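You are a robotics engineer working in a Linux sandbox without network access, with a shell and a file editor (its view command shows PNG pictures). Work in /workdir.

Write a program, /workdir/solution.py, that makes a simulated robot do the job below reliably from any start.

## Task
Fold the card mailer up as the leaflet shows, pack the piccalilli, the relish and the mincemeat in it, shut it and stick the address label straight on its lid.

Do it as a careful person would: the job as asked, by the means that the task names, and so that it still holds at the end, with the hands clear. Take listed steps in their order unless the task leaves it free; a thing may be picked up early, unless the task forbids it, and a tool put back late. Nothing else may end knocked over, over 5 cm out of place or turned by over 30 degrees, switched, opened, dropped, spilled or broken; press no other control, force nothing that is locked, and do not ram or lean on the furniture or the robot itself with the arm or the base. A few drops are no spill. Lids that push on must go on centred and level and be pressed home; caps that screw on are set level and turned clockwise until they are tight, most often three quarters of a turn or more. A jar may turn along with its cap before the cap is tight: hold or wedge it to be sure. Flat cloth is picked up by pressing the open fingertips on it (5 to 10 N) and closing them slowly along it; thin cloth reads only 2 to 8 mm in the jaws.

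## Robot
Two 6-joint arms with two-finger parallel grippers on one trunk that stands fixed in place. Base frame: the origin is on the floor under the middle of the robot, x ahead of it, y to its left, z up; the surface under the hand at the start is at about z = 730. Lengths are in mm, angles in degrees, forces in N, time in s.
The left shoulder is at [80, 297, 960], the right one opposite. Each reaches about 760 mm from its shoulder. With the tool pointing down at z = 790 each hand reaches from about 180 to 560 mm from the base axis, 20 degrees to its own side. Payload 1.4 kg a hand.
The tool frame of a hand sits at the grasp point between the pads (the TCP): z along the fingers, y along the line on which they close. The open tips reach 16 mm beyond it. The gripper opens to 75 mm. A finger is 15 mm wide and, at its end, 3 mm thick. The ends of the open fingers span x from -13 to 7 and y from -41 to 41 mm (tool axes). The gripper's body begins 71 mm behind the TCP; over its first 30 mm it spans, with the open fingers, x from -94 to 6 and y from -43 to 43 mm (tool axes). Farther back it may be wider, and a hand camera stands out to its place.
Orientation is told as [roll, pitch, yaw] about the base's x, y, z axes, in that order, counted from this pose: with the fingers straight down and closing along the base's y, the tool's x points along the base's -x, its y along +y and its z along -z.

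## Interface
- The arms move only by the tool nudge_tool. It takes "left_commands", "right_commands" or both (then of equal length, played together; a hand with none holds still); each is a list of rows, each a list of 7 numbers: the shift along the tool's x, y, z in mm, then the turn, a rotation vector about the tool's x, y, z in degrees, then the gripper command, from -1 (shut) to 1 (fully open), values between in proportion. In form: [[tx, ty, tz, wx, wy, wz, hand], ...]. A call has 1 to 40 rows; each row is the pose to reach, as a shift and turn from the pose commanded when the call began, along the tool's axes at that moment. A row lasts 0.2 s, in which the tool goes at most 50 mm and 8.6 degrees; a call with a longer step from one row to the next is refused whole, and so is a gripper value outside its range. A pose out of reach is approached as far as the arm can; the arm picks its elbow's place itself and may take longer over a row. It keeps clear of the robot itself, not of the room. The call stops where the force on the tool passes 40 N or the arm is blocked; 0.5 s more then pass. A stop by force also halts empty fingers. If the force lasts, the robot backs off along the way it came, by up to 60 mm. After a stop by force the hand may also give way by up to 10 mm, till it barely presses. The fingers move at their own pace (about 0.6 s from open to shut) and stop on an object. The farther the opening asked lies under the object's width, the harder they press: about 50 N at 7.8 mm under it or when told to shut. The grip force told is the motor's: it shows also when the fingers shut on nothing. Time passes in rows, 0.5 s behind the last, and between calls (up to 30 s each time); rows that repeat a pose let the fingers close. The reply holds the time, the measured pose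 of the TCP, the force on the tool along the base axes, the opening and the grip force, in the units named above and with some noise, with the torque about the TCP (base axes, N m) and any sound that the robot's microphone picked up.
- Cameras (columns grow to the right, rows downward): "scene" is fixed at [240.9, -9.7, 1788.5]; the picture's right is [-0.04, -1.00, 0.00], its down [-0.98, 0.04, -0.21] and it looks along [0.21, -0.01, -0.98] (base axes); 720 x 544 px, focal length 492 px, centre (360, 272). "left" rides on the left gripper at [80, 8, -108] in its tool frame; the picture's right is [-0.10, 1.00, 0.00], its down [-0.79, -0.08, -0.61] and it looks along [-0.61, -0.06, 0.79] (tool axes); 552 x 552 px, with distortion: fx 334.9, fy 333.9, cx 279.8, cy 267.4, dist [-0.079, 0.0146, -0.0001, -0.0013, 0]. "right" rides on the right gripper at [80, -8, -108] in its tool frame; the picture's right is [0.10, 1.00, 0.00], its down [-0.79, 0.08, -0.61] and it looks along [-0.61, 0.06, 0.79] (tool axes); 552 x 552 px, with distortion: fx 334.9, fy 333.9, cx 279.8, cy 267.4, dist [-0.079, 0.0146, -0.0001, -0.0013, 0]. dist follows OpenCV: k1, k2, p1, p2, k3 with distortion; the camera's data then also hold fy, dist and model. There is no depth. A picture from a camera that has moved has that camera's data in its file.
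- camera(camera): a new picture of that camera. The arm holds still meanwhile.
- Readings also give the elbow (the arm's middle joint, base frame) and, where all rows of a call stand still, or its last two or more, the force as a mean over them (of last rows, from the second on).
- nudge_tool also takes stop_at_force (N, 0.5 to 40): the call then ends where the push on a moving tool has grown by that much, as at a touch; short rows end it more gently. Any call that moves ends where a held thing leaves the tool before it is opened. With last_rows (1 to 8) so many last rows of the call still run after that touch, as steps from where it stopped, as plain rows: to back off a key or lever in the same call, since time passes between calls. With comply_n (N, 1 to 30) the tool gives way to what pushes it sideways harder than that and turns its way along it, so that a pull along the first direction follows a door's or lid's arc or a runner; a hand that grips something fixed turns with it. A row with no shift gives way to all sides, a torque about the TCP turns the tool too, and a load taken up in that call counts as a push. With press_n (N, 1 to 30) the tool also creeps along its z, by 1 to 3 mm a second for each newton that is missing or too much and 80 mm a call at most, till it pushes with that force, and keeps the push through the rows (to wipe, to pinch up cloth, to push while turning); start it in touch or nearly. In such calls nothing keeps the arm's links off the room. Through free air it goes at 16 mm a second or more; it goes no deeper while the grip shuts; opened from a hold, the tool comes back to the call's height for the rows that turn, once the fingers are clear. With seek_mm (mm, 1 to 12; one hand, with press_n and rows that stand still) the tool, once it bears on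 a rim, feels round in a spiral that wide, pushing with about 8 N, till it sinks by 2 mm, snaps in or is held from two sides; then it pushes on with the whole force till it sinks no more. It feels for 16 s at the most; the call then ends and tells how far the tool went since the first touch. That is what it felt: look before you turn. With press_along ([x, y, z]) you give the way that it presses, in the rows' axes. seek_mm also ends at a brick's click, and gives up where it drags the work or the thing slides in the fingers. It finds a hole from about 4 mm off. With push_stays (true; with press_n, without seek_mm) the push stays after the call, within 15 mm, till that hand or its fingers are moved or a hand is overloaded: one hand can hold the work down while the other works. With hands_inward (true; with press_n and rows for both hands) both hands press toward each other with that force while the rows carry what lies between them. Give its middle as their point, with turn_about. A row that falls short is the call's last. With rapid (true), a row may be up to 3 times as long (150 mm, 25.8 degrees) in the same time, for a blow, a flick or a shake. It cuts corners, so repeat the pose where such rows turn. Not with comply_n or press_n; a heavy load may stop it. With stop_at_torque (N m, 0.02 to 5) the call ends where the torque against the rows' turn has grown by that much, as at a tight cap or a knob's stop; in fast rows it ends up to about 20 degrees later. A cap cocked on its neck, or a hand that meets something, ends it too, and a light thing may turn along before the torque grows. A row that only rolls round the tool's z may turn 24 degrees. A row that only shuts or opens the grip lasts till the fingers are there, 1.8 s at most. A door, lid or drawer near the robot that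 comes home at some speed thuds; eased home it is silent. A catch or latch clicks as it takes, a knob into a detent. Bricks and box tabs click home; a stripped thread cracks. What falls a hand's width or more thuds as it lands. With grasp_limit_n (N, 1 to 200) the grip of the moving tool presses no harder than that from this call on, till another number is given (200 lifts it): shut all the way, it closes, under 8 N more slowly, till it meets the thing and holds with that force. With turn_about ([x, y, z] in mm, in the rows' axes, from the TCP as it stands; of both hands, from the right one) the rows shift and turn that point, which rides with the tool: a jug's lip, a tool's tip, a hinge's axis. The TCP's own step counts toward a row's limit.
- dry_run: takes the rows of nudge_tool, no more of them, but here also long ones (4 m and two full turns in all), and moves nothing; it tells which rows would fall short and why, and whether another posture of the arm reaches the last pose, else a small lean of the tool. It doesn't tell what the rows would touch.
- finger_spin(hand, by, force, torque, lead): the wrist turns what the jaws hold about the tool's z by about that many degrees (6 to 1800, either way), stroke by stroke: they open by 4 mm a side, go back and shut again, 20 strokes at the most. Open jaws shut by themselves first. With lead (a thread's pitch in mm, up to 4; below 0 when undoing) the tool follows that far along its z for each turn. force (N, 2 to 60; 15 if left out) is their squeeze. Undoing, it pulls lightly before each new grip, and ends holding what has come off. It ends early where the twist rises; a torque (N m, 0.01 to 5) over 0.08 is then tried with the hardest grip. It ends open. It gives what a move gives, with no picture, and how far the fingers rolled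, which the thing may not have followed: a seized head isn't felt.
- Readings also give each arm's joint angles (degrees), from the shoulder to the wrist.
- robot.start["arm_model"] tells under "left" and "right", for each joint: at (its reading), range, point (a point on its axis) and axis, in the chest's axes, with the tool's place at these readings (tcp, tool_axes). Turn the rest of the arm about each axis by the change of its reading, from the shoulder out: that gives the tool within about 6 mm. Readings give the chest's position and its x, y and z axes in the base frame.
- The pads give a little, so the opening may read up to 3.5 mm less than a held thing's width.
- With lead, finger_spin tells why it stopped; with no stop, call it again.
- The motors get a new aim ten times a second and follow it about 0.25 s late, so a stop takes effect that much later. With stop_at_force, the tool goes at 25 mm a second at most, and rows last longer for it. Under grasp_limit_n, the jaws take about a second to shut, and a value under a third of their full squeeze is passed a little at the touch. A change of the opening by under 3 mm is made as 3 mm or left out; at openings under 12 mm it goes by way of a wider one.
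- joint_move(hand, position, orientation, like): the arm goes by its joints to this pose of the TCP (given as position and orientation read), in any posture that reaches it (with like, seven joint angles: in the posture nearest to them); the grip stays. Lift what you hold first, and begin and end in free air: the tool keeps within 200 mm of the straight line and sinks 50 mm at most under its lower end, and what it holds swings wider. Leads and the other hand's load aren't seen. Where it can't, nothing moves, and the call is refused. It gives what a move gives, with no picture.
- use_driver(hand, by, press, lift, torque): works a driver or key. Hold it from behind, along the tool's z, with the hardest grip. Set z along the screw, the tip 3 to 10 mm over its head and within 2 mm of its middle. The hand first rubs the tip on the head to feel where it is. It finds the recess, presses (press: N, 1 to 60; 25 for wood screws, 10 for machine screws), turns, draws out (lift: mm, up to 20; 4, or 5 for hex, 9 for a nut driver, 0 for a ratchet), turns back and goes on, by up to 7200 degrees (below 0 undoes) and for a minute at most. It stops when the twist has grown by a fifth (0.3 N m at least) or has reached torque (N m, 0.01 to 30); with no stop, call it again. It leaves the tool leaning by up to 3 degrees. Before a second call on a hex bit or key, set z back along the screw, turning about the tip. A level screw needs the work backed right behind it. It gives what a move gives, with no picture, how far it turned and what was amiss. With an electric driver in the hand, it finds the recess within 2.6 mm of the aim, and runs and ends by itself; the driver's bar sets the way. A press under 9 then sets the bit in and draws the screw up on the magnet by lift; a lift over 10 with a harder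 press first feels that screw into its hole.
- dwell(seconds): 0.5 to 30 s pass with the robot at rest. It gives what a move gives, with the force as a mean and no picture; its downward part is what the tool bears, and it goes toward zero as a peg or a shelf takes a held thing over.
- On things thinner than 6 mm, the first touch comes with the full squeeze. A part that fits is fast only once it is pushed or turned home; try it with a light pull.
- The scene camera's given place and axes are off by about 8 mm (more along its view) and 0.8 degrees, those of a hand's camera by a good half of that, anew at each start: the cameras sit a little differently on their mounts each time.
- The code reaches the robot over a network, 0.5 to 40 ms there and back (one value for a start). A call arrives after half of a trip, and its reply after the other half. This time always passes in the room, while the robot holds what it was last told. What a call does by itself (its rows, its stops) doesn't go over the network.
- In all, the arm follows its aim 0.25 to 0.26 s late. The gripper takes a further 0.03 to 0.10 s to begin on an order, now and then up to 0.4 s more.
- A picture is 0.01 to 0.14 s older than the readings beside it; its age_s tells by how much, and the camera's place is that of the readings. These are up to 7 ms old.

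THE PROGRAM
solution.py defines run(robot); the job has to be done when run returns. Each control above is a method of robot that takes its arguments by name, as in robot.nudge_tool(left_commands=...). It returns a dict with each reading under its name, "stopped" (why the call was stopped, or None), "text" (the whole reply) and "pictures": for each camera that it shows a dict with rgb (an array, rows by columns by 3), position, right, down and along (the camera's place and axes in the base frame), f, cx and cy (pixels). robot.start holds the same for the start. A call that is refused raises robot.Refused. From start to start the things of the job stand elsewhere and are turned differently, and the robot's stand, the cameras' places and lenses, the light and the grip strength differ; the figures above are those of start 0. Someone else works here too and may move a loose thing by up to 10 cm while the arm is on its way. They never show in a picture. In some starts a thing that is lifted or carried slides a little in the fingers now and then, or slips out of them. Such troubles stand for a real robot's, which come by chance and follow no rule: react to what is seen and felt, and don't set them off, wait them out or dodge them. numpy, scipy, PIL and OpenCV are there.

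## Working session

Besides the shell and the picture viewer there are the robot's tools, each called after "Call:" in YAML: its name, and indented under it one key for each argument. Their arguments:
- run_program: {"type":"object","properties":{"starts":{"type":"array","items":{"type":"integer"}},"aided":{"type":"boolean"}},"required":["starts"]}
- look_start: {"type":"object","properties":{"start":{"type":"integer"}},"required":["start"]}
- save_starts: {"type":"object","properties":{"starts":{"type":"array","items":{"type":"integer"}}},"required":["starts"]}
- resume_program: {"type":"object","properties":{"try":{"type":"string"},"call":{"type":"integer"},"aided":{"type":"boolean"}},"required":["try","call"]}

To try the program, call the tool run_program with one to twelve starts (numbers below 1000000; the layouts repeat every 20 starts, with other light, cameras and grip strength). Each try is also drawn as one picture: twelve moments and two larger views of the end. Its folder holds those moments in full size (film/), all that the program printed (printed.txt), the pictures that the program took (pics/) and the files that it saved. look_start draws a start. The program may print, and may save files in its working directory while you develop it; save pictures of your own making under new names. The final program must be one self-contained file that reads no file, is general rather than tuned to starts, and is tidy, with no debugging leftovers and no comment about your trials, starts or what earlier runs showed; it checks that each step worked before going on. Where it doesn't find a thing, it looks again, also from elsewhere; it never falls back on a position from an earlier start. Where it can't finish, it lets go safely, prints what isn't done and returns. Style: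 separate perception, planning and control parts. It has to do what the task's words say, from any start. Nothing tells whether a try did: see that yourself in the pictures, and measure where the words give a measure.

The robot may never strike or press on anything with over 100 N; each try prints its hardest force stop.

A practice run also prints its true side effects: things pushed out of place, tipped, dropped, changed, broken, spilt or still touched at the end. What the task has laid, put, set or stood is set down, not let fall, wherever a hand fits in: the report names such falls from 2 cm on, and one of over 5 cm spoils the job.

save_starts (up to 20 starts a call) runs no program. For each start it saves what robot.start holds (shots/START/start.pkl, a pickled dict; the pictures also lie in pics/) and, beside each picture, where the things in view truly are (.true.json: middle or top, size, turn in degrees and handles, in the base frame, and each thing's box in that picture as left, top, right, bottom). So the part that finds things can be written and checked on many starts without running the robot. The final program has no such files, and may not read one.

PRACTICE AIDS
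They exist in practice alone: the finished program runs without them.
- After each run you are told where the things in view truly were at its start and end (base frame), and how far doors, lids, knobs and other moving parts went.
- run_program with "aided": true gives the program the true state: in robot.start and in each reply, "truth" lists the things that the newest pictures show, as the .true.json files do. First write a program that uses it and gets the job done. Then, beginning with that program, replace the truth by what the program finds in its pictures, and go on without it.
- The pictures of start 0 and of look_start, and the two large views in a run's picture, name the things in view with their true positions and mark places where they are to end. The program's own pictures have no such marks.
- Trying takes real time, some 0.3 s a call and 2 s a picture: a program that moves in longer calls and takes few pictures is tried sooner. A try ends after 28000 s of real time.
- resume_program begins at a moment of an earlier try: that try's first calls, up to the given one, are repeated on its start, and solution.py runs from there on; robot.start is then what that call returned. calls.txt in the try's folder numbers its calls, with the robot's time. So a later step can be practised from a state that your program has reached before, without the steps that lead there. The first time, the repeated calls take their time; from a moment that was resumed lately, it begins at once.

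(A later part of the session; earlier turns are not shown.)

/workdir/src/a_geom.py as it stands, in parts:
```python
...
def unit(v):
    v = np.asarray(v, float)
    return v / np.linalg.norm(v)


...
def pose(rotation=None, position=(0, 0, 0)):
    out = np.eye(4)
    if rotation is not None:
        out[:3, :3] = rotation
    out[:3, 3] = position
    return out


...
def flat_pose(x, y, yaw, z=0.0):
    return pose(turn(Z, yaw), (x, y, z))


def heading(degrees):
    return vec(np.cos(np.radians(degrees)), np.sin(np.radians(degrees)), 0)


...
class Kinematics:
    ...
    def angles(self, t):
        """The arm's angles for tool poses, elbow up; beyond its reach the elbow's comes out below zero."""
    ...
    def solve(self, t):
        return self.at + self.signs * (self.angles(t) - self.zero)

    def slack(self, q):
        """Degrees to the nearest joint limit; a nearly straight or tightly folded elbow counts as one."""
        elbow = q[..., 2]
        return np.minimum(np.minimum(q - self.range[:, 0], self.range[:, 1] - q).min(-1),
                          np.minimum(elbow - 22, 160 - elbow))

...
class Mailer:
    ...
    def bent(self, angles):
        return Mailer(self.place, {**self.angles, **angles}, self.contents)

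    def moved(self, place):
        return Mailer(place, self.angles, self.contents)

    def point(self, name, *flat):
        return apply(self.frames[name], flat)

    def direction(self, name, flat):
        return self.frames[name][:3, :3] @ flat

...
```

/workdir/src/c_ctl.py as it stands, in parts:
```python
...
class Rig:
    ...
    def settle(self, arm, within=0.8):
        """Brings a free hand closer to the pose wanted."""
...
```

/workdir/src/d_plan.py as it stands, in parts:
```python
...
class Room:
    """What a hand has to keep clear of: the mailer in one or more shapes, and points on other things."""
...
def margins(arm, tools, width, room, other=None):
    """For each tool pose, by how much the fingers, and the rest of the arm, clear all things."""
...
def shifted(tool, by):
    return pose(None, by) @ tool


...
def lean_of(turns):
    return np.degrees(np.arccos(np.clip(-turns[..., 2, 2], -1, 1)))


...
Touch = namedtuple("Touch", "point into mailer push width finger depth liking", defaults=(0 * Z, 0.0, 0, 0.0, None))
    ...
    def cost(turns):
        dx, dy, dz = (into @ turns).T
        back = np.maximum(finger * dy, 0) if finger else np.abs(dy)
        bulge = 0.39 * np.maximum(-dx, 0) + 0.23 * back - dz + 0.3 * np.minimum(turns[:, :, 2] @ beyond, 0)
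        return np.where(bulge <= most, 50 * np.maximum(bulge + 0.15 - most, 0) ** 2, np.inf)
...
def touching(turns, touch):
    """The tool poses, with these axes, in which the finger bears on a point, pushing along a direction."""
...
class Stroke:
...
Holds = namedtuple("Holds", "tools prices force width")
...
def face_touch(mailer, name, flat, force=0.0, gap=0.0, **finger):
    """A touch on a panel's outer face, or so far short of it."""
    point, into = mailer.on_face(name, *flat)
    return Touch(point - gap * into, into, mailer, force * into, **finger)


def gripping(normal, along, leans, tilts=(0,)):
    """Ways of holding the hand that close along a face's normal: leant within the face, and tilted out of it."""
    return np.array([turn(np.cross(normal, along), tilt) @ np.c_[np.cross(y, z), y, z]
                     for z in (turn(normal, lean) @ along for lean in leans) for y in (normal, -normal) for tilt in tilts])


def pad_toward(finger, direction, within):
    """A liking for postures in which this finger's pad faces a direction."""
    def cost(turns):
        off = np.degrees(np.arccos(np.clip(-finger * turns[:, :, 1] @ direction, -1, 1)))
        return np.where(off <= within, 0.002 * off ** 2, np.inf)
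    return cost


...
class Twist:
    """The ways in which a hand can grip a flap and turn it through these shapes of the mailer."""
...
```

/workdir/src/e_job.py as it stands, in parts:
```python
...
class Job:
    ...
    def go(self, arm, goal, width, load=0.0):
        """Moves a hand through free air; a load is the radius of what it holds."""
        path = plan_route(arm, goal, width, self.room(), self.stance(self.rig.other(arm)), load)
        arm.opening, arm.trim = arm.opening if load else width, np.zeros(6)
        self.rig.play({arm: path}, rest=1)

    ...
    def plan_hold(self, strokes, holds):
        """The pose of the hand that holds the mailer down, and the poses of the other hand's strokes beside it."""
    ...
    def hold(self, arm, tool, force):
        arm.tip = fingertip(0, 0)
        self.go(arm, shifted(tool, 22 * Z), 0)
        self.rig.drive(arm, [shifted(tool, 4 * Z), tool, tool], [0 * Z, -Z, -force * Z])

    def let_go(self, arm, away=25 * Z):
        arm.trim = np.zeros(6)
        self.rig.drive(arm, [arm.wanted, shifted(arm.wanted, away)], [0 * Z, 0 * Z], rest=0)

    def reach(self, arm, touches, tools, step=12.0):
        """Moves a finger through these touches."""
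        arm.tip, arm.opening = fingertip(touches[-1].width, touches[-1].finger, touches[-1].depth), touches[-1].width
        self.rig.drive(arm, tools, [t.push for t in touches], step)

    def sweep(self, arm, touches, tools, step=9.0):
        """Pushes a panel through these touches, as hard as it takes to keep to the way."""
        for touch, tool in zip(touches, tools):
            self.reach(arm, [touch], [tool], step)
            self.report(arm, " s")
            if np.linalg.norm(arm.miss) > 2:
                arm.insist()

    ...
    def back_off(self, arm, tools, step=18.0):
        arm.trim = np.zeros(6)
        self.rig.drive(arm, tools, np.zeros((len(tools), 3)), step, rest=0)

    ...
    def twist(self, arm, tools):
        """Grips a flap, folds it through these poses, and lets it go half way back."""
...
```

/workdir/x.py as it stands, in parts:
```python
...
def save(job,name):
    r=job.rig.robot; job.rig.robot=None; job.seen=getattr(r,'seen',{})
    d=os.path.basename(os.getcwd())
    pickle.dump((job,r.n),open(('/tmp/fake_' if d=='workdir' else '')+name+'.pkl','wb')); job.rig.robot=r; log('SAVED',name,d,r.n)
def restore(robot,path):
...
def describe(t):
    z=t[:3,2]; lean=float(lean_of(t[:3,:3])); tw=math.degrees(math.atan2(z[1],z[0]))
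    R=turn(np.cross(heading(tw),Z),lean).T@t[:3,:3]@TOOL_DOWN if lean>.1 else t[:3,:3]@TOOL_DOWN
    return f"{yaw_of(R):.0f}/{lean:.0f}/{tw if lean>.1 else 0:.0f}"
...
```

```bash
cd /workdir && cat src/b_see.py; cat lib.py dev.py last.sh sh.py
```

```text
# ======================================================================
# Perception
# ======================================================================

class View:
    """A picture with its lens and the place of its camera."""

    def __init__(self, data):
        self.rgb = np.asarray(data["rgb"])
        self.f = vec(data["f"], data.get("fy", data["f"]))
        self.centre = vec(data["cx"], data["cy"]) - 0.5
        self.dist = np.array(data.get("dist", np.zeros(5)), float)
        axes = np.array([data["right"], data["down"], data["along"]], float).T
        self.given = pose(Rotation.from_matrix(axes).as_matrix(), data["position"])
        self.pose = self.given
        self.image = cv2.GaussianBlur(self.rgb.astype(np.float32), (0, 0), 0.7)

    def project(self, points, camera=None):
        """Pixels of points in the room; those out of sight come far outside the picture."""
        p = apply(inverse(self.pose if camera is None else camera), points)
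        depth = np.maximum(p[..., 2], 1e-3)
        x, y = p[..., 0] / depth, p[..., 1] / depth
        r2 = np.minimum(x * x + y * y, 4.0)
        k1, k2, p1, p2, k3 = self.dist
        gain = 1 + r2 * (k1 + r2 * (k2 + r2 * k3))
        u = x * gain + 2 * p1 * x * y + p2 * (r2 + 2 * x * x)
        v = y * gain + p1 * (r2 + 2 * y * y) + 2 * p2 * x * y
        pixels = np.stack([u, v], -1) * self.f + self.centre
        return np.where((p[..., 2:] > 15) & (r2[..., None] < 4), pixels, -1e4)

    def rays(self, pixels):
        lens = np.array([[self.f[0], 0, self.centre[0]], [0, self.f[1], self.centre[1]], [0, 0, 1]])
        flat = cv2.undistortPoints(np.asarray(pixels, float).reshape(-1, 1, 2), lens, self.dist)[:, 0]
        return np.c_[flat, np.ones(len(flat))] @ self.pose[:3, :3].T

    def on_level(self, pixels, z):
        rays = self.rays(pixels)
        return self.pose[:3, 3] + rays * ((z - self.pose[2, 3]) / rays[:, 2:])

    def inside(self, pixels, margin=2):
        h, w = self.rgb.shape[:2]
        return np.all((pixels >= margin) & (pixels <= vec(w - 1, h - 1) - margin), -1)

    def sample(self, pixels, image=None):
        p = np.asarray(pixels, np.float32)
        grid = p.reshape(-1, 1, 2) if p.ndim == 2 else p
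        out = cv2.remap(self.image if image is None else image, grid[..., 0].copy(), grid[..., 1].copy(),
                        cv2.INTER_LINEAR)
        return out[:, 0] if p.ndim == 2 else out


def is_green(rgb):
    r, g, b = np.moveaxis(rgb + 4.0, -1, 0)
    return (g > 1.12 * r) & (g > 1.0 * b) & (g > 22)


def is_card(rgb):
    r, g, b = np.moveaxis(rgb + 4.0, -1, 0)
    return (r > 1.0 * g) & (r < 1.5 * g) & (g > 1.08 * b) & (g < 2.0 * b) & (r > 100)


BLANK = mirrored([(-93.7, 0.1), (-95, 5), (-98.8, 8.9), (-104, 10.3), (-104, 88), (-102, 88.1), (-100.5, 109.3),
                  (-86.1, 134.3), (-58.3, 134.3), (-52.9, 130), (-52.7, 143.8), (-48.9, 143.9), (-45.7, 200.7),
                  (-9.5, 200.7), (-9, 203.6), (9, 203.6), (9.5, 200.7), (45.7, 200.7), (48.9, 143.9), (52.7, 143.8),
                  (52.9, 130), (58.3, 134.3), (86.1, 134.3), (100.5, 109.3), (102, 87.4), (108.1, 86.9),
                  (111.4, 93.8), (117.3, 101.2), (126.4, 109.3), (137.3, 116.6), (148.5, 122.9), (181.4, 122.9),
                  (196.4, 80.5), (202, 80), (202, 74.7), (227.9, 74.7), (235.8, 73.2), (243.1, 68.4),
                  (248.1, 61.2), (249.7, 52.4)])


def find_blank(view, z, centre, reach, yaws, cell=3.0):
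    """The flat blank's pose on the level z, by matching its shape; and the share of it that agrees."""
    half = int((reach + 290) / cell)
    steps = np.arange(-half, half + 1) * cell
    gx, gy = np.meshgrid(centre[0] + steps, centre[1] + steps, indexing="ij")
    colours = view.sample(view.project(np.stack([gx, gy, np.full_like(gx, z)], -1)))
    card, green = is_card(colours).astype(np.float32), is_green(colours).astype(np.float32)
    size = int(290 / cell)
    best = (-np.inf, None)
    for yaw in yaws:
        shape = np.zeros((2 * size + 1, 2 * size + 1), np.uint8)
        corners = (BLANK @ turn(Z, yaw)[:2, :2].T / cell + size)[:, ::-1]
        cv2.fillPoly(shape, [np.round(corners * 16).astype(np.int32)], 1, shift=4)
        disc = cv2.getStructuringElement(cv2.MORPH_ELLIPSE, (11, 11))
        rim = (cv2.dilate(shape, disc) - shape).astype(np.float32)
        hem = (shape - cv2.erode(shape, disc)).astype(np.float32)
        score = (cv2.matchTemplate(green, rim - shape, cv2.TM_CCORR)
                 + cv2.matchTemplate(card, hem - rim, cv2.TM_CCORR)) / (rim.sum() + hem.sum())
        i, j = np.unravel_index(score.argmax(), score.shape)
        if score[i, j] > best[0]:
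            best = (score[i, j], flat_pose(gx[i + size, j + size], gy[i + size, j + size], yaw, z))
    return best[1], best[0]


def card_edges(view, points, tangents, outward, camera, reach):
    """Where card meets the green board near these model points: (indices, pixels, normals)."""
    pixels = view.project(points, camera)
    along = view.project(points + 0.5 * tangents, camera) - pixels
    normals = along[:, ::-1] * (1, -1) / np.maximum(np.linalg.norm(along, axis=1), 1e-9)[:, None]
    normals *= np.sign(np.sum(normals * (view.project(points + 0.5 * outward, camera) - pixels), 1))[:, None]
    steps = np.arange(-reach - 6, reach + 6.1, 0.5)
    lines = pixels[:, None] + steps[None, :, None] * normals[:, None]
    colours = view.sample(lines)
    red = colours[..., 0]
    drop = red[:, 10:-14] - red[:, 14:-10]
    good = is_card(colours[:, 6:-18]) & is_green(colours[:, 24:]) & view.inside(lines[:, 12:-12], 6)
    merit = np.where(good, drop * (1 - 0.3 * np.abs(steps[12:-12]) / reach), 0)
    merit[:, [0, -1]] = 0
    at = merit.argmax(1)
    rows = np.flatnonzero((merit.max(1) > 12) & (at > 0))
    at = at[rows]
    a, b, c = drop[rows, at - 1], drop[rows, at], drop[rows, at + 1]
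    peak = (b >= a) & (b >= c)
    offset = steps[12:-12][at] + 0.25 * (a - c) / np.minimum(a - 2 * b + c, -1e-6)
    rows = rows[peak]
    return rows, pixels[rows] + offset[peak, None] * normals[rows], normals[rows]


def fit_camera_to_blank(view, blank, camera):
    """The camera's pose that lays the blank's outline on the picture, with the edges used."""
    flat, direction = along_outline(BLANK, 4.0, 6.0)
    points = apply(blank, lift(flat))
    tangents = lift(direction) @ blank[:3, :3].T
    outward = np.cross(Z, tangents)
    for reach in (22, 12, 6, 3):
        rows, pixels, normals = card_edges(view, points, tangents, outward, camera, reach)
        if len(rows) < 40:
            return None

        def misfit(x):
            off = np.sum((view.project(points[rows], camera @ twist(x)) - pixels) * normals, 1)
            return np.r_[off, x[:3] / 60, x[3:] / 12]

        fit = least_squares(misfit, np.zeros(6), loss="soft_l1", f_scale=reach / 8)
        camera = camera @ twist(fit.x)
    return camera, points[rows], pixels, normals, fit.fun[:-6]


def finger_tip(views, mount, guess):
    """The pixel of an open finger's end, from pictures in which card or board lies behind it."""
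    view = views[0]
    centre = view.project(guess, mount)
    ahead = unit(centre - view.project(guess - 12 * Z, mount))
    across = ahead[::-1] * (1, -1)
    steps = np.arange(-30, 30.1, 0.25)
    grid = centre + steps[:, None, None] * ahead + steps[None, :, None] * across
    found = []
    for view in views:
        colours = view.sample(grid)
        behind = np.median(colours[-40:].reshape(-1, 3), 0)
        finger = ~(is_card(colours) | is_green(colours))
        if finger[-40:].mean() > 0.03 or not 0.1 < finger[:40].mean() < 0.8:
            continue
        _, parts = cv2.connectedComponents(cv2.morphologyEx(finger.astype(np.uint8), cv2.MORPH_OPEN, np.ones((9, 9))))
        part = parts == np.bincount(parts[:20].ravel())[1:].argmax() + 1 if parts[:20].any() else None
        if part is None:
            continue
        end = np.flatnonzero(part.any(1))[-1]
        if not 40 < end < len(steps) - 40 or part[end - 20:end].sum(1).max() > 48:
            continue
        middle = int(np.nonzero(part[end - 14:end - 4])[1].mean())
        line = colours[end - 20:end + 24, middle - 2:middle + 3].mean(1)
        inner, outer = line[:6].mean(0), line[-6:].mean(0)
        if np.linalg.norm(inner - outer) < 25:
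            continue
        reach = ((line - outer) @ (inner - outer)).sum() / np.sum((inner - outer) ** 2)
        band = colours[end - 14:end - 4, max(middle - 28, 0):middle + 29].mean(0)
        weight = np.linalg.norm(band - outer, axis=1) > 0.5 * np.linalg.norm(inner - outer)
        side = steps[max(middle - 28, 0) + np.flatnonzero(weight)].mean()
        found.append(centre + (steps[end - 20] + 0.25 * reach) * ahead + side * across)
    return np.median(found, 0) if found else None


class Calibration:
    """Where a hand truly is, given its joints' readings and the side on which their play lies."""

    GIVE = vec(0.065, 0.065, 0.065, 0.52, 0.52, 0.52)
    PRIOR = np.r_[[0] * 12, GIVE, -0.18, -0.06, -0.04, -0.08, -0.1, -0.15, [0] * 6]
    SPREAD = np.r_[[3.5] * 3, [0.4] * 3, [2.0] * 6, 0.5 * GIVE, [0.08] * 6, [6.0] * 3, [0.8] * 3]
    PIVOT = pose(None, (350, 0, 780))
    FINGER_ENDS = (vec(4.5, -38.5, 16.5), vec(4.5, 38.5, 16.5))

    def __init__(self, kin, mount):
        self.kin, self.given_mount = kin, mount
        self.sightings, self.ends = [], None
        self.set(self.PRIOR)

    def set(self, x):
        self.x = x
        self.mount = self.given_mount @ twist(x[:6])
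        self.offset, self.sag, self.play = x[6:12], x[12:18], x[18:24]
        self.stand = self.PIVOT @ twist(x[24:]) @ inverse(self.PIVOT)

    def link_angles(self, q, lead, weight=None):
        return q + self.offset + self.sag * (self.kin.weight(q) if weight is None else weight) + self.play * lead

    def motor_angles(self, q, lead):
        return q - self.offset - self.sag * self.kin.weight(q) - self.play * lead

    def tool(self, links):
        return self.stand @ self.kin.forward(links)

    def solve(self, tool):
        return self.kin.solve(inverse(self.stand) @ tool)

    def add(self, view, q, lead, blank):
        """Takes in a picture of the flat blank; tells whether the blank was found in it."""
        seen, score = find_blank(view, blank[2, 3], blank[:2, 3], 70, np.arange(-10, 10.1, 2.5) + yaw_of(blank))
        fit = fit_camera_to_blank(view, np.eye(4), inverse(seen) @ view.pose) if score > 0.15 else None
        if fit is None or len(fit[1]) < 70 or np.std(fit[4]) > 0.45:
            return False
        camera, points, pixels, normals, misfit = fit
        slopes = np.array([np.sum((view.project(points, camera @ twist(step)) - pixels) * normals, 1) - misfit
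                           for step in 0.01 * np.eye(6)]).T / 0.01
        doubt = np.linalg.inv(slopes.T @ slopes * 375 / len(points)) + np.diag([0.09] * 3 + [0.0025] * 3)
        self.sightings.append((q, lead, self.kin.weight(q), inverse(camera), np.linalg.cholesky(np.linalg.inv(doubt)).T))
        return True

    def misfit(self, x, blank):
        self.set(x)
        back = inverse(blank)
        parts = [scale @ untwist(seen @ back @ self.tool(self.link_angles(q, lead, weight)) @ self.mount)
                 for q, lead, weight, seen, scale in self.sightings]
        if self.ends is not None:
            view, pixels = self.ends
            parts.append((view.project(np.array(self.FINGER_ENDS), self.mount) - pixels).ravel() / 0.25)
        return np.concatenate(parts + [(x - self.PRIOR) / self.SPREAD])


def yaw_of(t):
    return math.degrees(math.atan2(t[1, 0], t[0, 0]))


def calibrate(calibrations, blank):
    """Fits the hands' calibrations to their sightings; returns the blank's pose that goes with them."""
    size = len(Calibration.PRIOR)

    def placed(x):
        return blank @ flat_pose(*x[:3])

    def misfit(x):
        return np.concatenate([x[:3] / (20, 20, 2)] + [c.misfit(x[3 + i * size:3 + (i + 1) * size], placed(x))
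                                                       for i, c in enumerate(calibrations)])

    x = least_squares(misfit, np.r_[0, 0, 0, np.concatenate([c.x for c in calibrations])], max_nfev=8).x
    x = least_squares(misfit, x, loss="soft_l1", f_scale=1.5, max_nfev=12).x
    misfit(x)
    return placed(x)
import glob
for _f in sorted(glob.glob('/workdir/src/*.py')): exec(compile(open(_f).read(),_f,'exec'))
np.set_printoptions(suppress=True,precision=1,linewidth=200)
import json,pickle,numpy as np,cv2
from PIL import Image
from scipy.spatial.transform import Rotation as Rot
np.set_printoptions(suppress=True,precision=2,linewidth=200)
def load(p):
    d=json.load(open(p+'.json')); d={k:(np.array(v) if isinstance(v,list) else v) for k,v in d.items()}
    d['rgb']=np.array(Image.open(p+'.png').convert('RGB')); return d
def KD(d): return np.array([[d['f'],0,d['cx']],[0,d.get('fy',d['f']),d['cy']],[0,0,1.]]),np.array(d.get('dist',np.zeros(5)),float)
def sheet(paths,out,cols=3,size=None):
    ims=[Image.open(p).convert('RGB') if isinstance(p,str) else Image.fromarray(p) for p in paths]
    if size: ims=[i.resize((size,int(size*i.height/i.width)),Image.LANCZOS) for i in ims]
    w=max(i.width for i in ims);h=max(i.height for i in ims)
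    W=Image.new('RGB',(w*min(cols,len(ims)),h*((len(ims)+cols-1)//cols)))
    for j,i in enumerate(ims): W.paste(i,((j%cols)*w,(j//cols)*h))
    W.save(out)
cd /workdir; d=$(ls -d runs/* | tail -1); echo $d; cat $d/log.txt
import sys,glob
from dev import *
d=sorted(glob.glob('runs/*'))[-1] if len(sys.argv)<4 else sys.argv[3]
sheet(sorted(glob.glob(d+'/'+sys.argv[1]))[:12],'v/s.png',3,int(sys.argv[2]) if len(sys.argv)>2 else 420)
```

```bash
cd /workdir && ls runs/070_start2 runs/070_start2/pics runs/070_start2/film && sh last.sh | tail -30
```

```text
runs/070_start2:
calls.txt
film
film.png
log.txt
lw.pkl
pics
printed.txt
rw.pkl
solution.py

runs/070_start2/film:
00_467s.png
01_493s.png
02_547s.png
03_577s.png
04_641s.png
05_674s.png
06_754s.png
07_772s.png
08_832s.png
09_834s.png
10_898s.png
11_898s.png

runs/070_start2/pics:
385_scene.json
385_scene.png
393_scene.json
393_scene.png
417_scene.json
417_scene.png
425_scene.json
425_scene.png
448_scene.json
448_scene.png
twisted t=805 l 61,67,120 m 0,-1,3 F 0,0,-1 w2 M[339,-48,741] y-90 llw=114 lid=-30
off t=810 l 46,103,153 m 2,0,-3 F -1,1,1 w30 M[339,-48,740] bw=90 fw=88 llw=59
 s t=815 l 72,119,104 m -2,1,-1 F 0,0,1 w36 fw=89
 s t=816 l 74,89,104 m 1,-3,-1 F 0,-1,1 w36 M[339,-48,741] llw=74 lid=-26
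 s t=817 l 70,75,106 m -4,-1,0 F 0,-1,0 w36 M[339,-48,740] llw=105 lid=-28
 s t=818 l 70,58,106 m -4,0,0 F 1,-1,0 w36 llw=128 lid=-32
 s t=820 l 79,39,111 m 6,-1,5 F 1,0,0 w36 llw=144 lid=-34
set t=826 l 79,39,110 m 2,-1,6 F 0,1,0 w13 llw=168 lid=-30
off t=829 l 106,116,145 m 8,2,5 F -1,-1,-1 w40 bw=89 llw=98
observe 0.0 M[339, -48, 740] y-90 t0 bw=89 fw=89 llw=98 rbe=89 rfe=89 riw=87 row=90 rwt=92
SAVED lw 070_start2 359
   hold l 15 -90/48/-90
   push r 0 74/60/109 53/49/91 34/38/69 16/29/39 -1/25/-2 -18/30/-42
   push r 0 73/64/106
took t=851 l -52,22,21 m -1,-2,2 F 0,0,0 w2 M[342,-48,740] fw=90 low=90
carry t=854 l -50,19,21 m 2,-5,2 F 0,3,2 w2 M[335,46,741] t1
carry t=856 l -52,20,21 m 0,-4,2 F 0,2,-12 w2 M[333,47,741] y-92 t0 fw=89
observe -1.7 M[333, 47, 741] y-92 t0 bw=89 fw=89 lbe=89 lfe=89 liw=85 low=90 lwt=94 rfe=89 riw=87 row=90 rwt=92
gripped t=866 r 81,-106,104 m -2,0,-1 F 0,0,1 w2 M[333,48,740]
twisted t=871 r 59,-66,119 m -3,2,2 F 0,0,-1 w2 M[334,49,741] y-91 bw=90 lid=-31 rlw=113
off t=875 r 45,-101,152 m 0,2,-4 F -1,-1,2 w30 M[334,49,740] rlw=58
 s t=880 r 71,-117,104 m -2,1,-2 F 0,-1,1 w36 M[333,49,740]
 s t=881 r 74,-90,105 m 1,2,-1 F 0,0,1 w36 lid=-26 rlw=68
 s t=882 r 67,-78,105 m -7,-1,0 F 1,2,0 w36 rlw=98
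 s t=884 r 74,-56,110 m 1,2,5 F 1,2,-1 w36 lid=-34 rlw=129
 s t=885 r 78,-39,110 m 4,1,4 F 1,1,-1 w36 bw=89 lid=-35 rlw=142
set t=891 r 80,-39,107 m 3,1,3 F 0,0,-1 w13 lid=-32 rlw=167
off t=894 r 105,-114,144 m 7,0,4 F -1,0,0 w40 rlw=98
observe -1.1 M[333, 50, 740] y-91 t0 bw=89 fw=89 lbe=89 lfe=89 liw=85 llw=98 low=90 lwt=94 lid=-29 rlw=98
SAVED rw 070_start2 390
```

View /workdir/v/leaf.png

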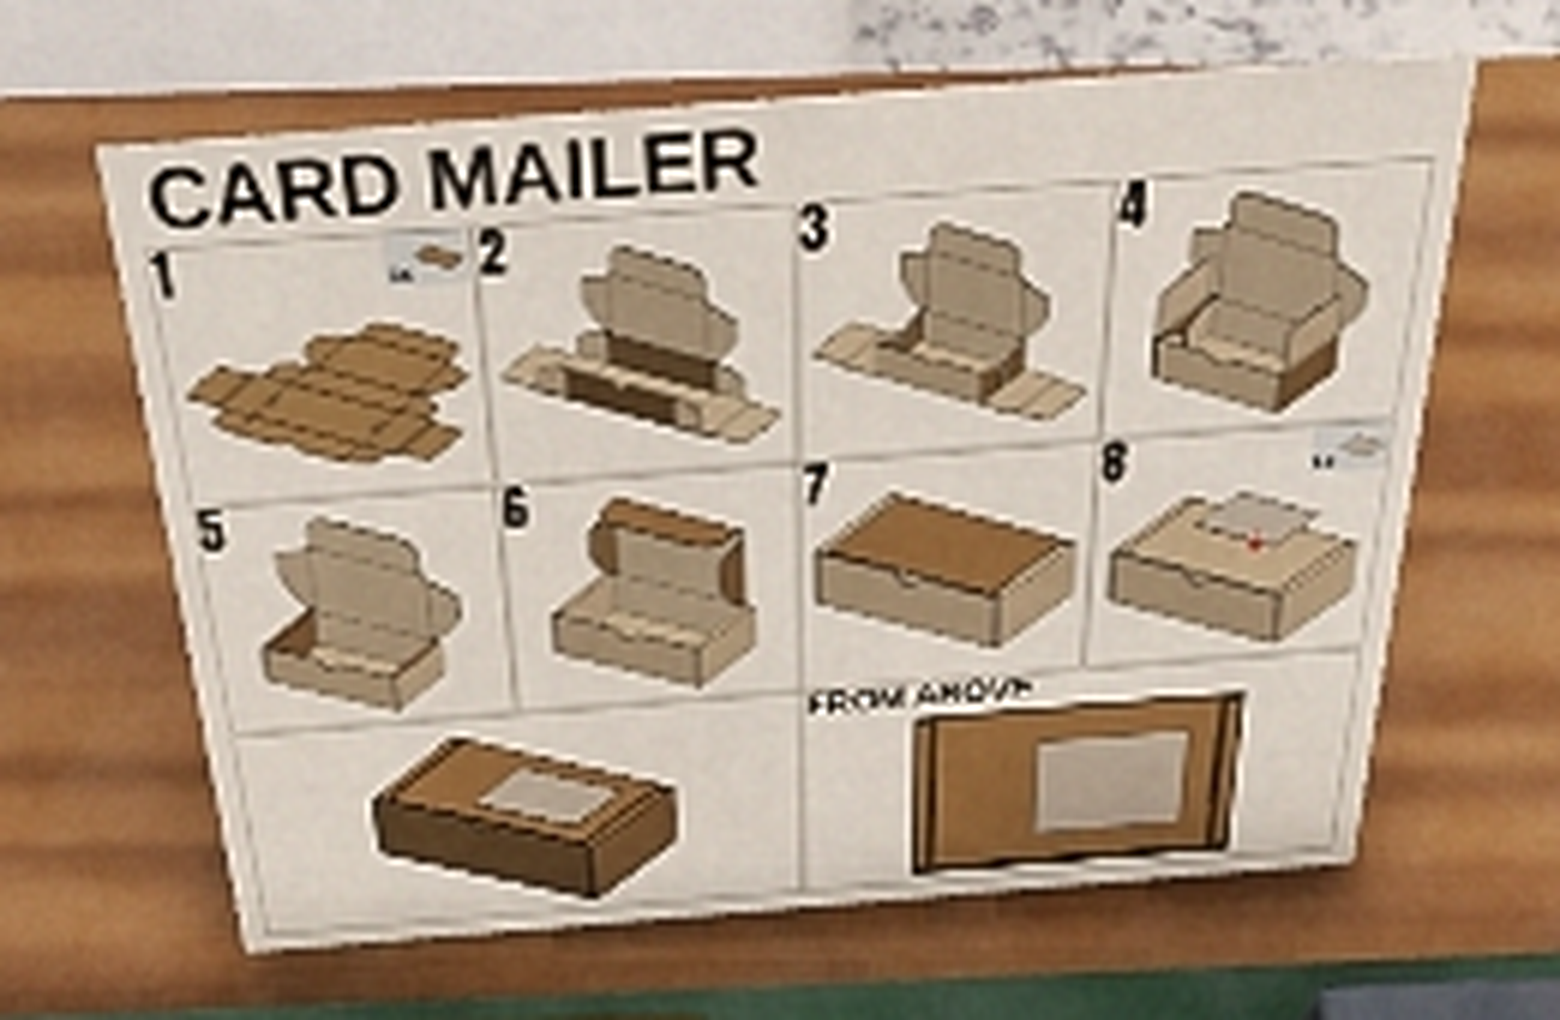

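View /workdir/runs/070_start2/film.png

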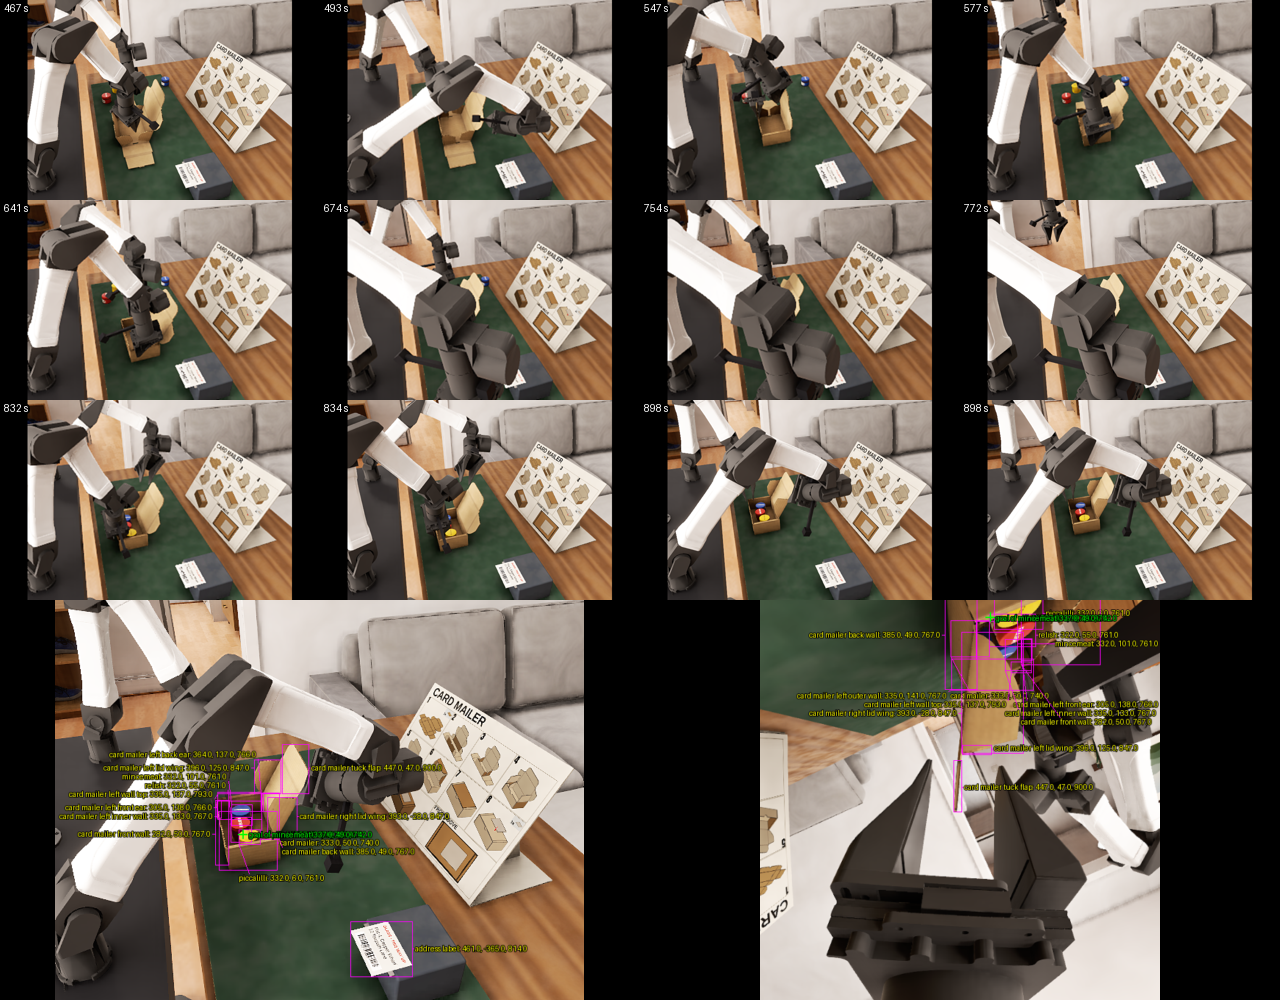

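```bash
cd /workdir && cat > t.py <<'E'
from x import *
job=restore(None,'070_start2/rw')
path=[(-29,0),(-10,25),(10,50),(30,80),(48,108),(60,110),(70,104)]
for hand in ('left','right'):
  arm=job.rig.arms[hand]; s=arm.side
  TWIST_SPOTS['tuck flap']=[((221,s*60),[-s*w for w in range(50,131,5)])]
  for x in (300,330,360,390):
    row=[]
    for y in (-120,-80,-40,0,40,80,120):
        m=job.mailer.moved(flat_pose(x,y,0,CARD_Z))
        t=Twist(arm,'tuck flap',[m.bent({'lid':a,'tuck flap':b}) for a,b in path],job.things())
        i=t.cost.argmin(); row.append(f'{t.cost[i]:5.0f}({50+5*(i//2)},{i%2})')
    print(hand,x,*row)
E
python t.py
```

```text
left 300   inf(50,0)   inf(50,0)   inf(50,0)   inf(50,0)   inf(50,0)   inf(50,0)   inf(50,0)
left 330   inf(50,0)   inf(50,0)   inf(50,0)   inf(50,0)   inf(50,0)   inf(50,0)   inf(50,0)
left 360   inf(50,0)   inf(50,0)   inf(50,0)   inf(50,0)   inf(50,0)   inf(50,0)   inf(50,0)
left 390   inf(50,0)   inf(50,0)   inf(50,0)   inf(50,0)   inf(50,0)   inf(50,0)   inf(50,0)
right 300   inf(50,0)   inf(50,0)   inf(50,0)   inf(50,0)   inf(50,0)   inf(50,0)   inf(50,0)
right 330   inf(50,0)   inf(50,0)   inf(50,0)   inf(50,0)   inf(50,0)   inf(50,0)   inf(50,0)
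right 360   inf(50,0)   inf(50,0)   inf(50,0)   inf(50,0)   inf(50,0)   inf(50,0)   inf(50,0)
right 390   inf(50,0)   inf(50,0)   inf(50,0)   inf(50,0)   inf(50,0)   inf(50,0)   inf(50,0)
```

```bash
cd /workdir && cat > t.py <<'E'
from x import *
job=restore(None,'070_start2/rw')
path=[(-29,0),(-10,25),(10,50),(30,80),(48,108),(60,110),(70,104)]
arm=job.left; name='tuck flap'
print(arm.kin.range)
for (x,y) in ((330,-100),(330,0)):
 m=job.mailer.moved(flat_pose(x,y,0,CARD_Z))
 for way in (-60,-75,-90):
  for up in (Z,-Z):
    g=pose(np.c_[np.cross(up, heading(way)), up, heading(way)], vec(221,60, -THICK / 2) - 16 * heading(way))
    print(x,y,way,up[2])
    for a,b in path[::2]:
        sh=m.bent({'lid':a,name:b}); T=(sh.frames[name]@g)[None]; q=arm.cal.solve(T)
        f,r=margins(arm,T,3.0,Room([sh],job.things(),(name,)))
        print('   ',a,b,describe(T[0]),q[0].round(0),int(arm.kin.slack(q)[0]),int(f[0]),int(r[0]))
E
python t.py
```

```text
[[-148.  173.]
 [ -88.  118.]
 [   2.  175.]
 [ -88.   88.]
 [   2.  178.]
 [-118.  118.]]
330 -100 -60 1.0
    -29 0 139/116/-74 [  33.   84.  102. -129.   54. -125.] -40 -18 -18
    10 50 1/105/-116 [  27.   94.   60. -150.   16. -155.] -61 -12 26
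    48 108 -76/63/-104 [ 34.  28. 121.  -4.  33. -21.] 30 -12 49
    70 104 -86/60/-94 [ 40.  26. 136. -27.  45. -26.] 23 -12 29
330 -100 -60 -1.0
    -29 0 -41/116/-74 [  24.   72.  108. -126.   47.   61.] -38 0 0
    10 50 -179/105/-116 [ 26.  76.  94. 188.  16.  30.] -99 -1 40
    48 108 104/63/-104 [ 31.  34. 135. -19.  31. 154.] -35 -4 40
    70 104 94/60/-94 [ 34.  41. 143. -45.  41. 149.] -30 -4 16
330 -100 -75 1.0
    -29 0 128/103/-82 [  28.   74.  111. -117.   38. -131.] -28 0 16
    10 50 17/98/-103 [  26.   71.  105. -119.   15.  153.] -34 -2 37
    48 108 -71/76/-96 [ 32.  33. 136. -50.  28.   1.] 23 -12 25
    70 104 -85/75/-92 [ 36.  37. 145. -67.  37. -12.] 15 -11 -6
330 -100 -75 -1.0
    -29 0 -52/103/-82 [  22.   61.  111. -107.   32.   53.] -19 5 21
    10 50 -163/98/-103 [  27.   57.  131. -126.   17.  -31.] -38 5 51
    48 108 109/76/-96 [  32.   50.  143.  -74.   28. -179.] -60 -2 12
    70 104 95/75/-92 [ 34.  60. 142. -86.  35. 166.] -48 -1 -13
330 -100 -90 1.0
    -29 0 120/90/-90 [  24.   60.  117.  -88.   24. -148.] -30 5 40
    10 50 31/90/-90 [ 26.  54. 126. -91.  26. 122.] -4 4 52
    48 108 -65/90/-90 [  31.   50.  141. -102.   31.   26.] -13 -2 -3
    70 104 -83/90/-90 [  34.   59.  143. -112.   34.    8.] -24 -1 -38
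330 -100 -90 -1.0
    -29 0 -60/90/-90 [ 21.  49. 110. -70.  21.  32.] 17 10 51
    10 50 -149/90/-90 [ 32.  39. 146. -95.  32. -58.] -6 10 45
    48 108 115/90/-90 [  35.   72.  138. -120.   36. -154.] -35 -2 -12
    70 104 97/90/-90 [  36.   81.  131. -123.   36. -172.] -53 -21 -40
330 0 -60 1.0
    -29 0 139/116/-74 [  19.   86.  110. -145.   43. -114.] -57 -12 -18
    10 50 1/105/-116 [  15.   93.   57.  175.   19. -115.] -86 -12 27
    48 108 -76/63/-104 [ 19.  23. 125.  22.  27. -49.] 24 -12 49
    70 104 -86/60/-94 [ 23.  18. 145. -11.  34. -46.] 15 -12 29
330 0 -60 -1.0
    -29 0 -41/116/-74 [  10.   73.  112. -142.   36.   76.] -54 0 0
    10 50 -179/105/-116 [ 10.  74.  91. 151.  22.  75.] -62 0 40
    48 108 104/63/-104 [ 13.  32. 134.  16.  27. 117.] 1 -4 40
    70 104 94/60/-94 [ 15.  36. 147. -20.  31. 119.] -1 -4 16
330 0 -75 1.0
    -29 0 128/103/-82 [  13.   77.  116. -135.   24. -117.] -47 0 17
    10 50 17/98/-103 [  12.   81.   88.  184.    8. -142.] -95 -2 40
    48 108 -71/76/-96 [ 15.  25. 140. -16.  16. -30.] 13 -12 25
    70 104 -85/75/-92 [ 18.  29. 153. -47.  21. -34.] 7 -11 -6
330 0 -75 -1.0
    -29 0 -52/103/-82 [   8.   64.  114. -127.   20.   70.] -39 5 21
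    10 50 -163/98/-103 [ 10.  67. 113. 163.   8.  48.] -75 5 51
    48 108 109/76/-96 [ 12.  41. 146. -30.  14. 141.] -22 -2 12
    70 104 95/75/-92 [ 13.  53. 150. -60.  18. 136.] -18 -1 -13
330 0 -90 1.0
    -29 0 120/90/-90 [   9.   59.  125.  -95.    9. -148.] -29 5 40
    10 50 31/90/-90 [ 10.  53. 134. -98.  10. 123.] -9 5 55
    48 108 -65/90/-90 [  13.   51.  150. -111.   13.   27.] -23 -2 -3
    70 104 -83/90/-90 [  14.   62.  152. -124.   14.    9.] -36 -1 -38
330 0 -90 -1.0
    -29 0 -60/90/-90 [  8.  46. 118. -76.   8.  32.] 6 10 51
    10 50 -149/90/-90 [  13.   38.  155. -103.   13.  -57.] -15 10 37
    48 108 115/90/-90 [  15.   77.  145. -133.   15. -153.] -44 -2 -13
    70 104 97/90/-90 [  15.   86.  138. -135.   15. -171.] -53 -21 -40
```

```bash
cd /workdir && cat >> src/d_plan.py <<'E'


def by_rim(mailer, side, force):
    """Ways of pressing on the outer edge of a side wall's top, clear of the lid."""
    turns = gripping(mailer.direction("base", X), -Z, range(-20, 21, 10), range(-40, 41, 10))
    tools = np.concatenate([touching(turns, Touch(mailer.point("base", x, SIDES[side] * 91.5, 53), 0 * Z, None))
                            for x in (-25, 0, 20)])
    return Holds(tools, 0.004 * lean_of(tools[:, :3, :3]) ** 2 + 100 * tools[:, 2, 0] ** 2, force, 0.0)


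SHUTTING = ((0, 66), (25, 84), (42, 102), (52, 109), (60, 108), (69, 105))


def tuck_stroke(mailer, y, finger):
    """An open finger on the tuck flap brings the lid over, and curls the flap in behind the front wall."""
    rests = mailer.angles["lid"], mailer.angles["tuck flap"]
    hand = dict(width=62.0, finger=finger, liking=pad_toward(finger, mailer.direction("base", unit((1, 0, 0.25))), 25))
    touches = [face_touch(mailer, "tuck flap", (231, y), 0, 12, **hand)]
    for lid, tuck in (rests, *SHUTTING):
        bent = mailer.bent({"lid": lid, "tuck flap": tuck})
        touch = face_touch(bent, "tuck flap", (231, y), **hand)
        levers = [np.cross(bent.direction(name, PANELS[name].axis), touch.point - bent.point(name, *PANELS[name].hinge))
                  for name in ("lid", "tuck flap")]
        touches.append(touch._replace(push=np.linalg.pinv(levers) @ (vec(1.8, 3.2) * (vec(lid, tuck) - rests))))
    return touches, gripping(mailer.direction("base", X), -Z, range(-40, 41, 10), range(-24, 25, 6))
E
cat >> src/e_job.py <<'E'

    def fold_tuck(self):
        arm, holder, mailer = self.right, self.left, self.mailer
        lid = mailer.angles["lid"]
        shapes = [mailer.bent({"lid": lid + (-42 - lid) * share, "tuck flap": 108 * share}) for share in np.linspace(0, 1, 6)]
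        hold, (tools,) = self.plan_hold([Twist(arm, "tuck flap", shapes, self.things())], by_rim(mailer, "left", 14))
        self.hold(holder, hold, 14)
        self.report(holder, "hold")
        self.twist(arm, tools)
        self.observe({"lid": -30, "tuck flap": 57})
        self.let_go(holder)

    def shut(self):
        arm, holder, mailer = self.right, self.left, self.mailer
        stroke = self.stroke(arm, *tuck_stroke(mailer, -20, 1), turning=12)
        hold, (tools,) = self.plan_hold([stroke], by_rim(mailer, "left", 16))
        self.go(arm, shifted(tools[0], 30 * Z), 62)
        self.hold(holder, hold, 16)
        self.report(holder, "hold")
        self.reach(arm, stroke.touches[:1], tools[:1])
        self.rig.settle(arm, 2)
        self.sweep(arm, stroke.touches[1:], tools[1:])
        self.tools = tools
E
cat > solution.py <<'E'
import sys; sys.path.insert(0,'/workdir')
from x import *
def run(robot):
    job=self=restore(robot,'070_start2/rw'); rig=job.rig
    job.fold_tuck(); save(job,'tuck')
    job.shut(); job.observe(); save(job,'in')
    arm=job.right
    job.back_off(arm,[shifted(arm.wanted,vec(-12,0,6))]); job.observe()
if __name__=='__main__': run(None)
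E
python solution.py
```

```text
   hold l 16 -93/22/-66
   push r 0 71/64/105 82/61/95 94/60/84 105/64/74 117/70/66 129/78/61
SAVED tuck workdir 400
   hold l 17 88/14/-47
   push r 0 91/23/59 90/21/73 90/31/79 91/40/82
SAVED in workdir 411
```

Call:
resume_program:
  try: "070_start2"
  call: 390
  aided: true

```text
start 2: the program ran to its end; ended at 955 s after 30 calls; force stops 0; side effects: parcel lid is still touched; parcel flap is still touched; parcel left roll is still touched; picture: runs/071_start2/film.png
truly, at the start (base frame, mm): card mailer middle [347.0, -30.0, 740.0], turned -90.0 degrees; piccalilli middle [340.0, 287.0, 758.0], turned 177.0 degrees; card mailer inside top [351.0, -30.0, 742.0], turned -90.0 degrees; relish middle [282.0, 208.0, 758.0], turned -91.0 degrees; mincemeat middle [600.0, 274.0, 758.0], turned -96.0 degrees; address label middle [461.0, -365.0, 814.0], turned -90.0 degrees; card mailer left inner wall middle [348.0, 147.0, 740.0], turned to -0.0 degrees (shut 90.0, open 0.0); card mailer right outer wall middle [346.0, -147.0, 740.0], turned to 0.0 degrees (shut 90.0, open 0.0); card mailer right front ear middle [270.0, -139.0, 740.0], turned to -0.0 degrees (shut 90.0, open 0.0); card mailer front wall middle [269.0, -29.0, 740.0], turned to 0.0 degrees (shut 90.0, open 0.0); card mailer right wall top middle [346.0, -177.0, 740.0], turned to -0.0 degrees (shut 90.0, open 0.0); card mailer left wall top middle [348.0, 118.0, 740.0], turned to -0.0 degrees (shut 90.0, open 0.0); card mailer right inner wall middle [346.0, -206.0, 740.0], turned to -0.0 degrees (shut 90.0, open 0.0); card mailer right back ear middle [423.0, -140.0, 740.0], turned to 0.0 degrees (shut 90.0, open 0.0); card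 mailer left outer wall middle [347.0, 88.0, 740.0], turned to 0.0 degrees (shut 90.0, open 0.0); card mailer back wall middle [425.0, -30.0, 740.0], turned to -0.0 degrees (shut 90.0, open 0.0)
truly, at the end (base frame, mm): card mailer middle [335.0, 49.0, 740.0], turned -91.0 degrees; piccalilli middle [333.0, 6.0, 761.0], turned 85.0 degrees; relish middle [323.0, 54.0, 761.0], turned 89.0 degrees; address label middle [461.0, -365.0, 814.0], turned -90.0 degrees; card mailer tuck flap middle [308.0, 50.0, 854.0], turned to 101.1 degrees (shut 90.0, open 0.0); card mailer left wall top middle [336.0, 136.0, 793.0], turned to 94.0 degrees (shut 90.0, open 0.0); card mailer lid middle [354.0, 49.0, 833.0], turned to 37.2 degrees (shut 90.0, open 0.0); card mailer left lid wing middle [340.0, 126.0, 821.0], turned to 98.2 degrees (shut 90.0, open 0.0); card mailer left front ear middle [307.0, 137.0, 766.0], turned to 90.0 degrees (shut 90.0, open 0.0); card mailer left inner wall middle [336.0, 133.0, 767.0], turned to 85.2 degrees (shut 90.0, open 0.0); card mailer right lid wing middle [337.0, -28.0, 821.0], turned to 97.7 degrees (shut 90.0, open 0.0); card mailer right wall top middle [333.0, -38.0, 793.0], turned to 91.8 degrees (shut 90.0, open 0.0); card mailer front wall middle [283.0, 50.0, 767.0], turned to 89.4 degrees (shut 90.0, open 0.0); card mailer right inner wall middle [333.0, -35.0, 768.0], turned to 87.4 degrees (shut 90.0, open 0.0); card mailer back wall middle [385.0, 48.0, 767.0], turned to 91.4 degrees (shut 90.0, open 0.0); card mailer right outer wall middle [333.0, -42.0, 767.0], turned to 89.5 degrees (shut 90.0, open 0.0)
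truly, parts that move: card mailer left inner wall turns from 90 (shut) to 0 (open) degrees: -0 at the start, -0 to 85.2 on the way, 85.2 at the end; card mailer right outer wall turns from 90 (shut) to 0 (open) degrees: 0 at the start, 0 to 89.5 on the way, 89.5 at the end; card mailer right front ear turns from 90 (shut) to 0 (open) degrees: -0 at the start, -0 to -0 on the way, -0 at the end; card mailer front wall turns from 90 (shut) to 0 (open) degrees: 0 at the start, 0 to 89.4 on the way, 89.4 at the end; card mailer right wall top turns from 90 (shut) to 0 (open) degrees: -0 at the start, -0 to 91.9 on the way, 91.8 at the end; card mailer left wall top turns from 90 (shut) to 0 (open) degrees: -0 at the start, -0 to 94.2 on the way, 94 at the end; card mailer right inner wall turns from 90 (shut) to 0 (open) degrees: -0 at the start, -0 to 87.4 on the way, 87.4 at the end; card mailer right back ear turns from 90 (shut) to 0 (open) degrees: 0 at the start, 0 to 0 on the way, 0 at the end
```

```bash
cd /workdir && sh last.sh
```

```text
runs/071_start2
   hold l 16 -93/22/-66
   push r 0 71/64/105 82/61/95 94/60/84 105/64/74 117/70/66 129/78/61
hold t=903 l -4,94,51 m -4,3,-2 F 0,0,-14 w0 M[333,49,740] y-91 t0 bw=89 fw=89 lbe=89 lfe=89 liw=85 llw=98 lwt=94 lid=-29 rlw=98 rwt=92
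gripped t=913 r 114,34,156 m -1,-1,-3 F 0,0,0 w2 M[334,49,740] lbe=90 lfe=90 lid=-31
twisted t=918 r 92,35,138 m -2,0,4 F 3,3,-1 w2 lid=-39 tf=105
off t=923 r 94,-2,174 m 4,2,1 F -1,-1,1 w30 lid=-29 tf=54
observe -1.1 M[334, 49, 740] y-91 t0 bw=89 fw=89 lbe=90 lfe=90 liw=85 llw=98 lwt=94 lid=-29 rlw=98 row=90 rwt=92 tf=54
SAVED tuck 071_start2 404
   hold l 17 88/14/-47
   push r 0 91/23/59 90/21/73 90/31/79 91/40/82 93/41/75
hold t=940 l -32,94,52 m -7,3,-1 F 1,-1,-18 w0 row=90
 s t=945 r 94,-21,171 m 1,-1,7 F 0,0,-1 w62 
 s t=947 r 32,-22,160 m 3,-2,-5 F -1,0,-1 w62 bw=91 lid=-4 tf=76
 s t=949 r -21,-23,135 m -4,-3,-2 F 2,1,-3 w62 lid=27 tf=84
 s t=951 r -39,-24,104 m -4,-4,-1 F 4,2,-5 w62 lid=47 tf=104
 s t=952 r -42,-24,87 m -3,-4,0 F 6,4,-6 w63 bw=89 lid=59 tf=116
 s t=953 r -18,-15,79 m 24,4,5 F 4,2,-3 w62 lid=33 tf=130
 s t=954 r -33,-14,67 m 14,6,7 F 2,2,-3 w62 M[335,49,740] lid=40 tf=110
observe -1.1 M[335, 49, 740] y-91 t0 bw=89 fw=89 lbe=90 liw=85 llw=98 lwt=94 lid=40 rlw=98 row=90 rwt=92 tf=110
SAVED in 071_start2 418
observe -1.1 M[335, 49, 740] y-91 t0 fw=89 lid=37 rlw=98 row=90 rwt=92 tf=101
```

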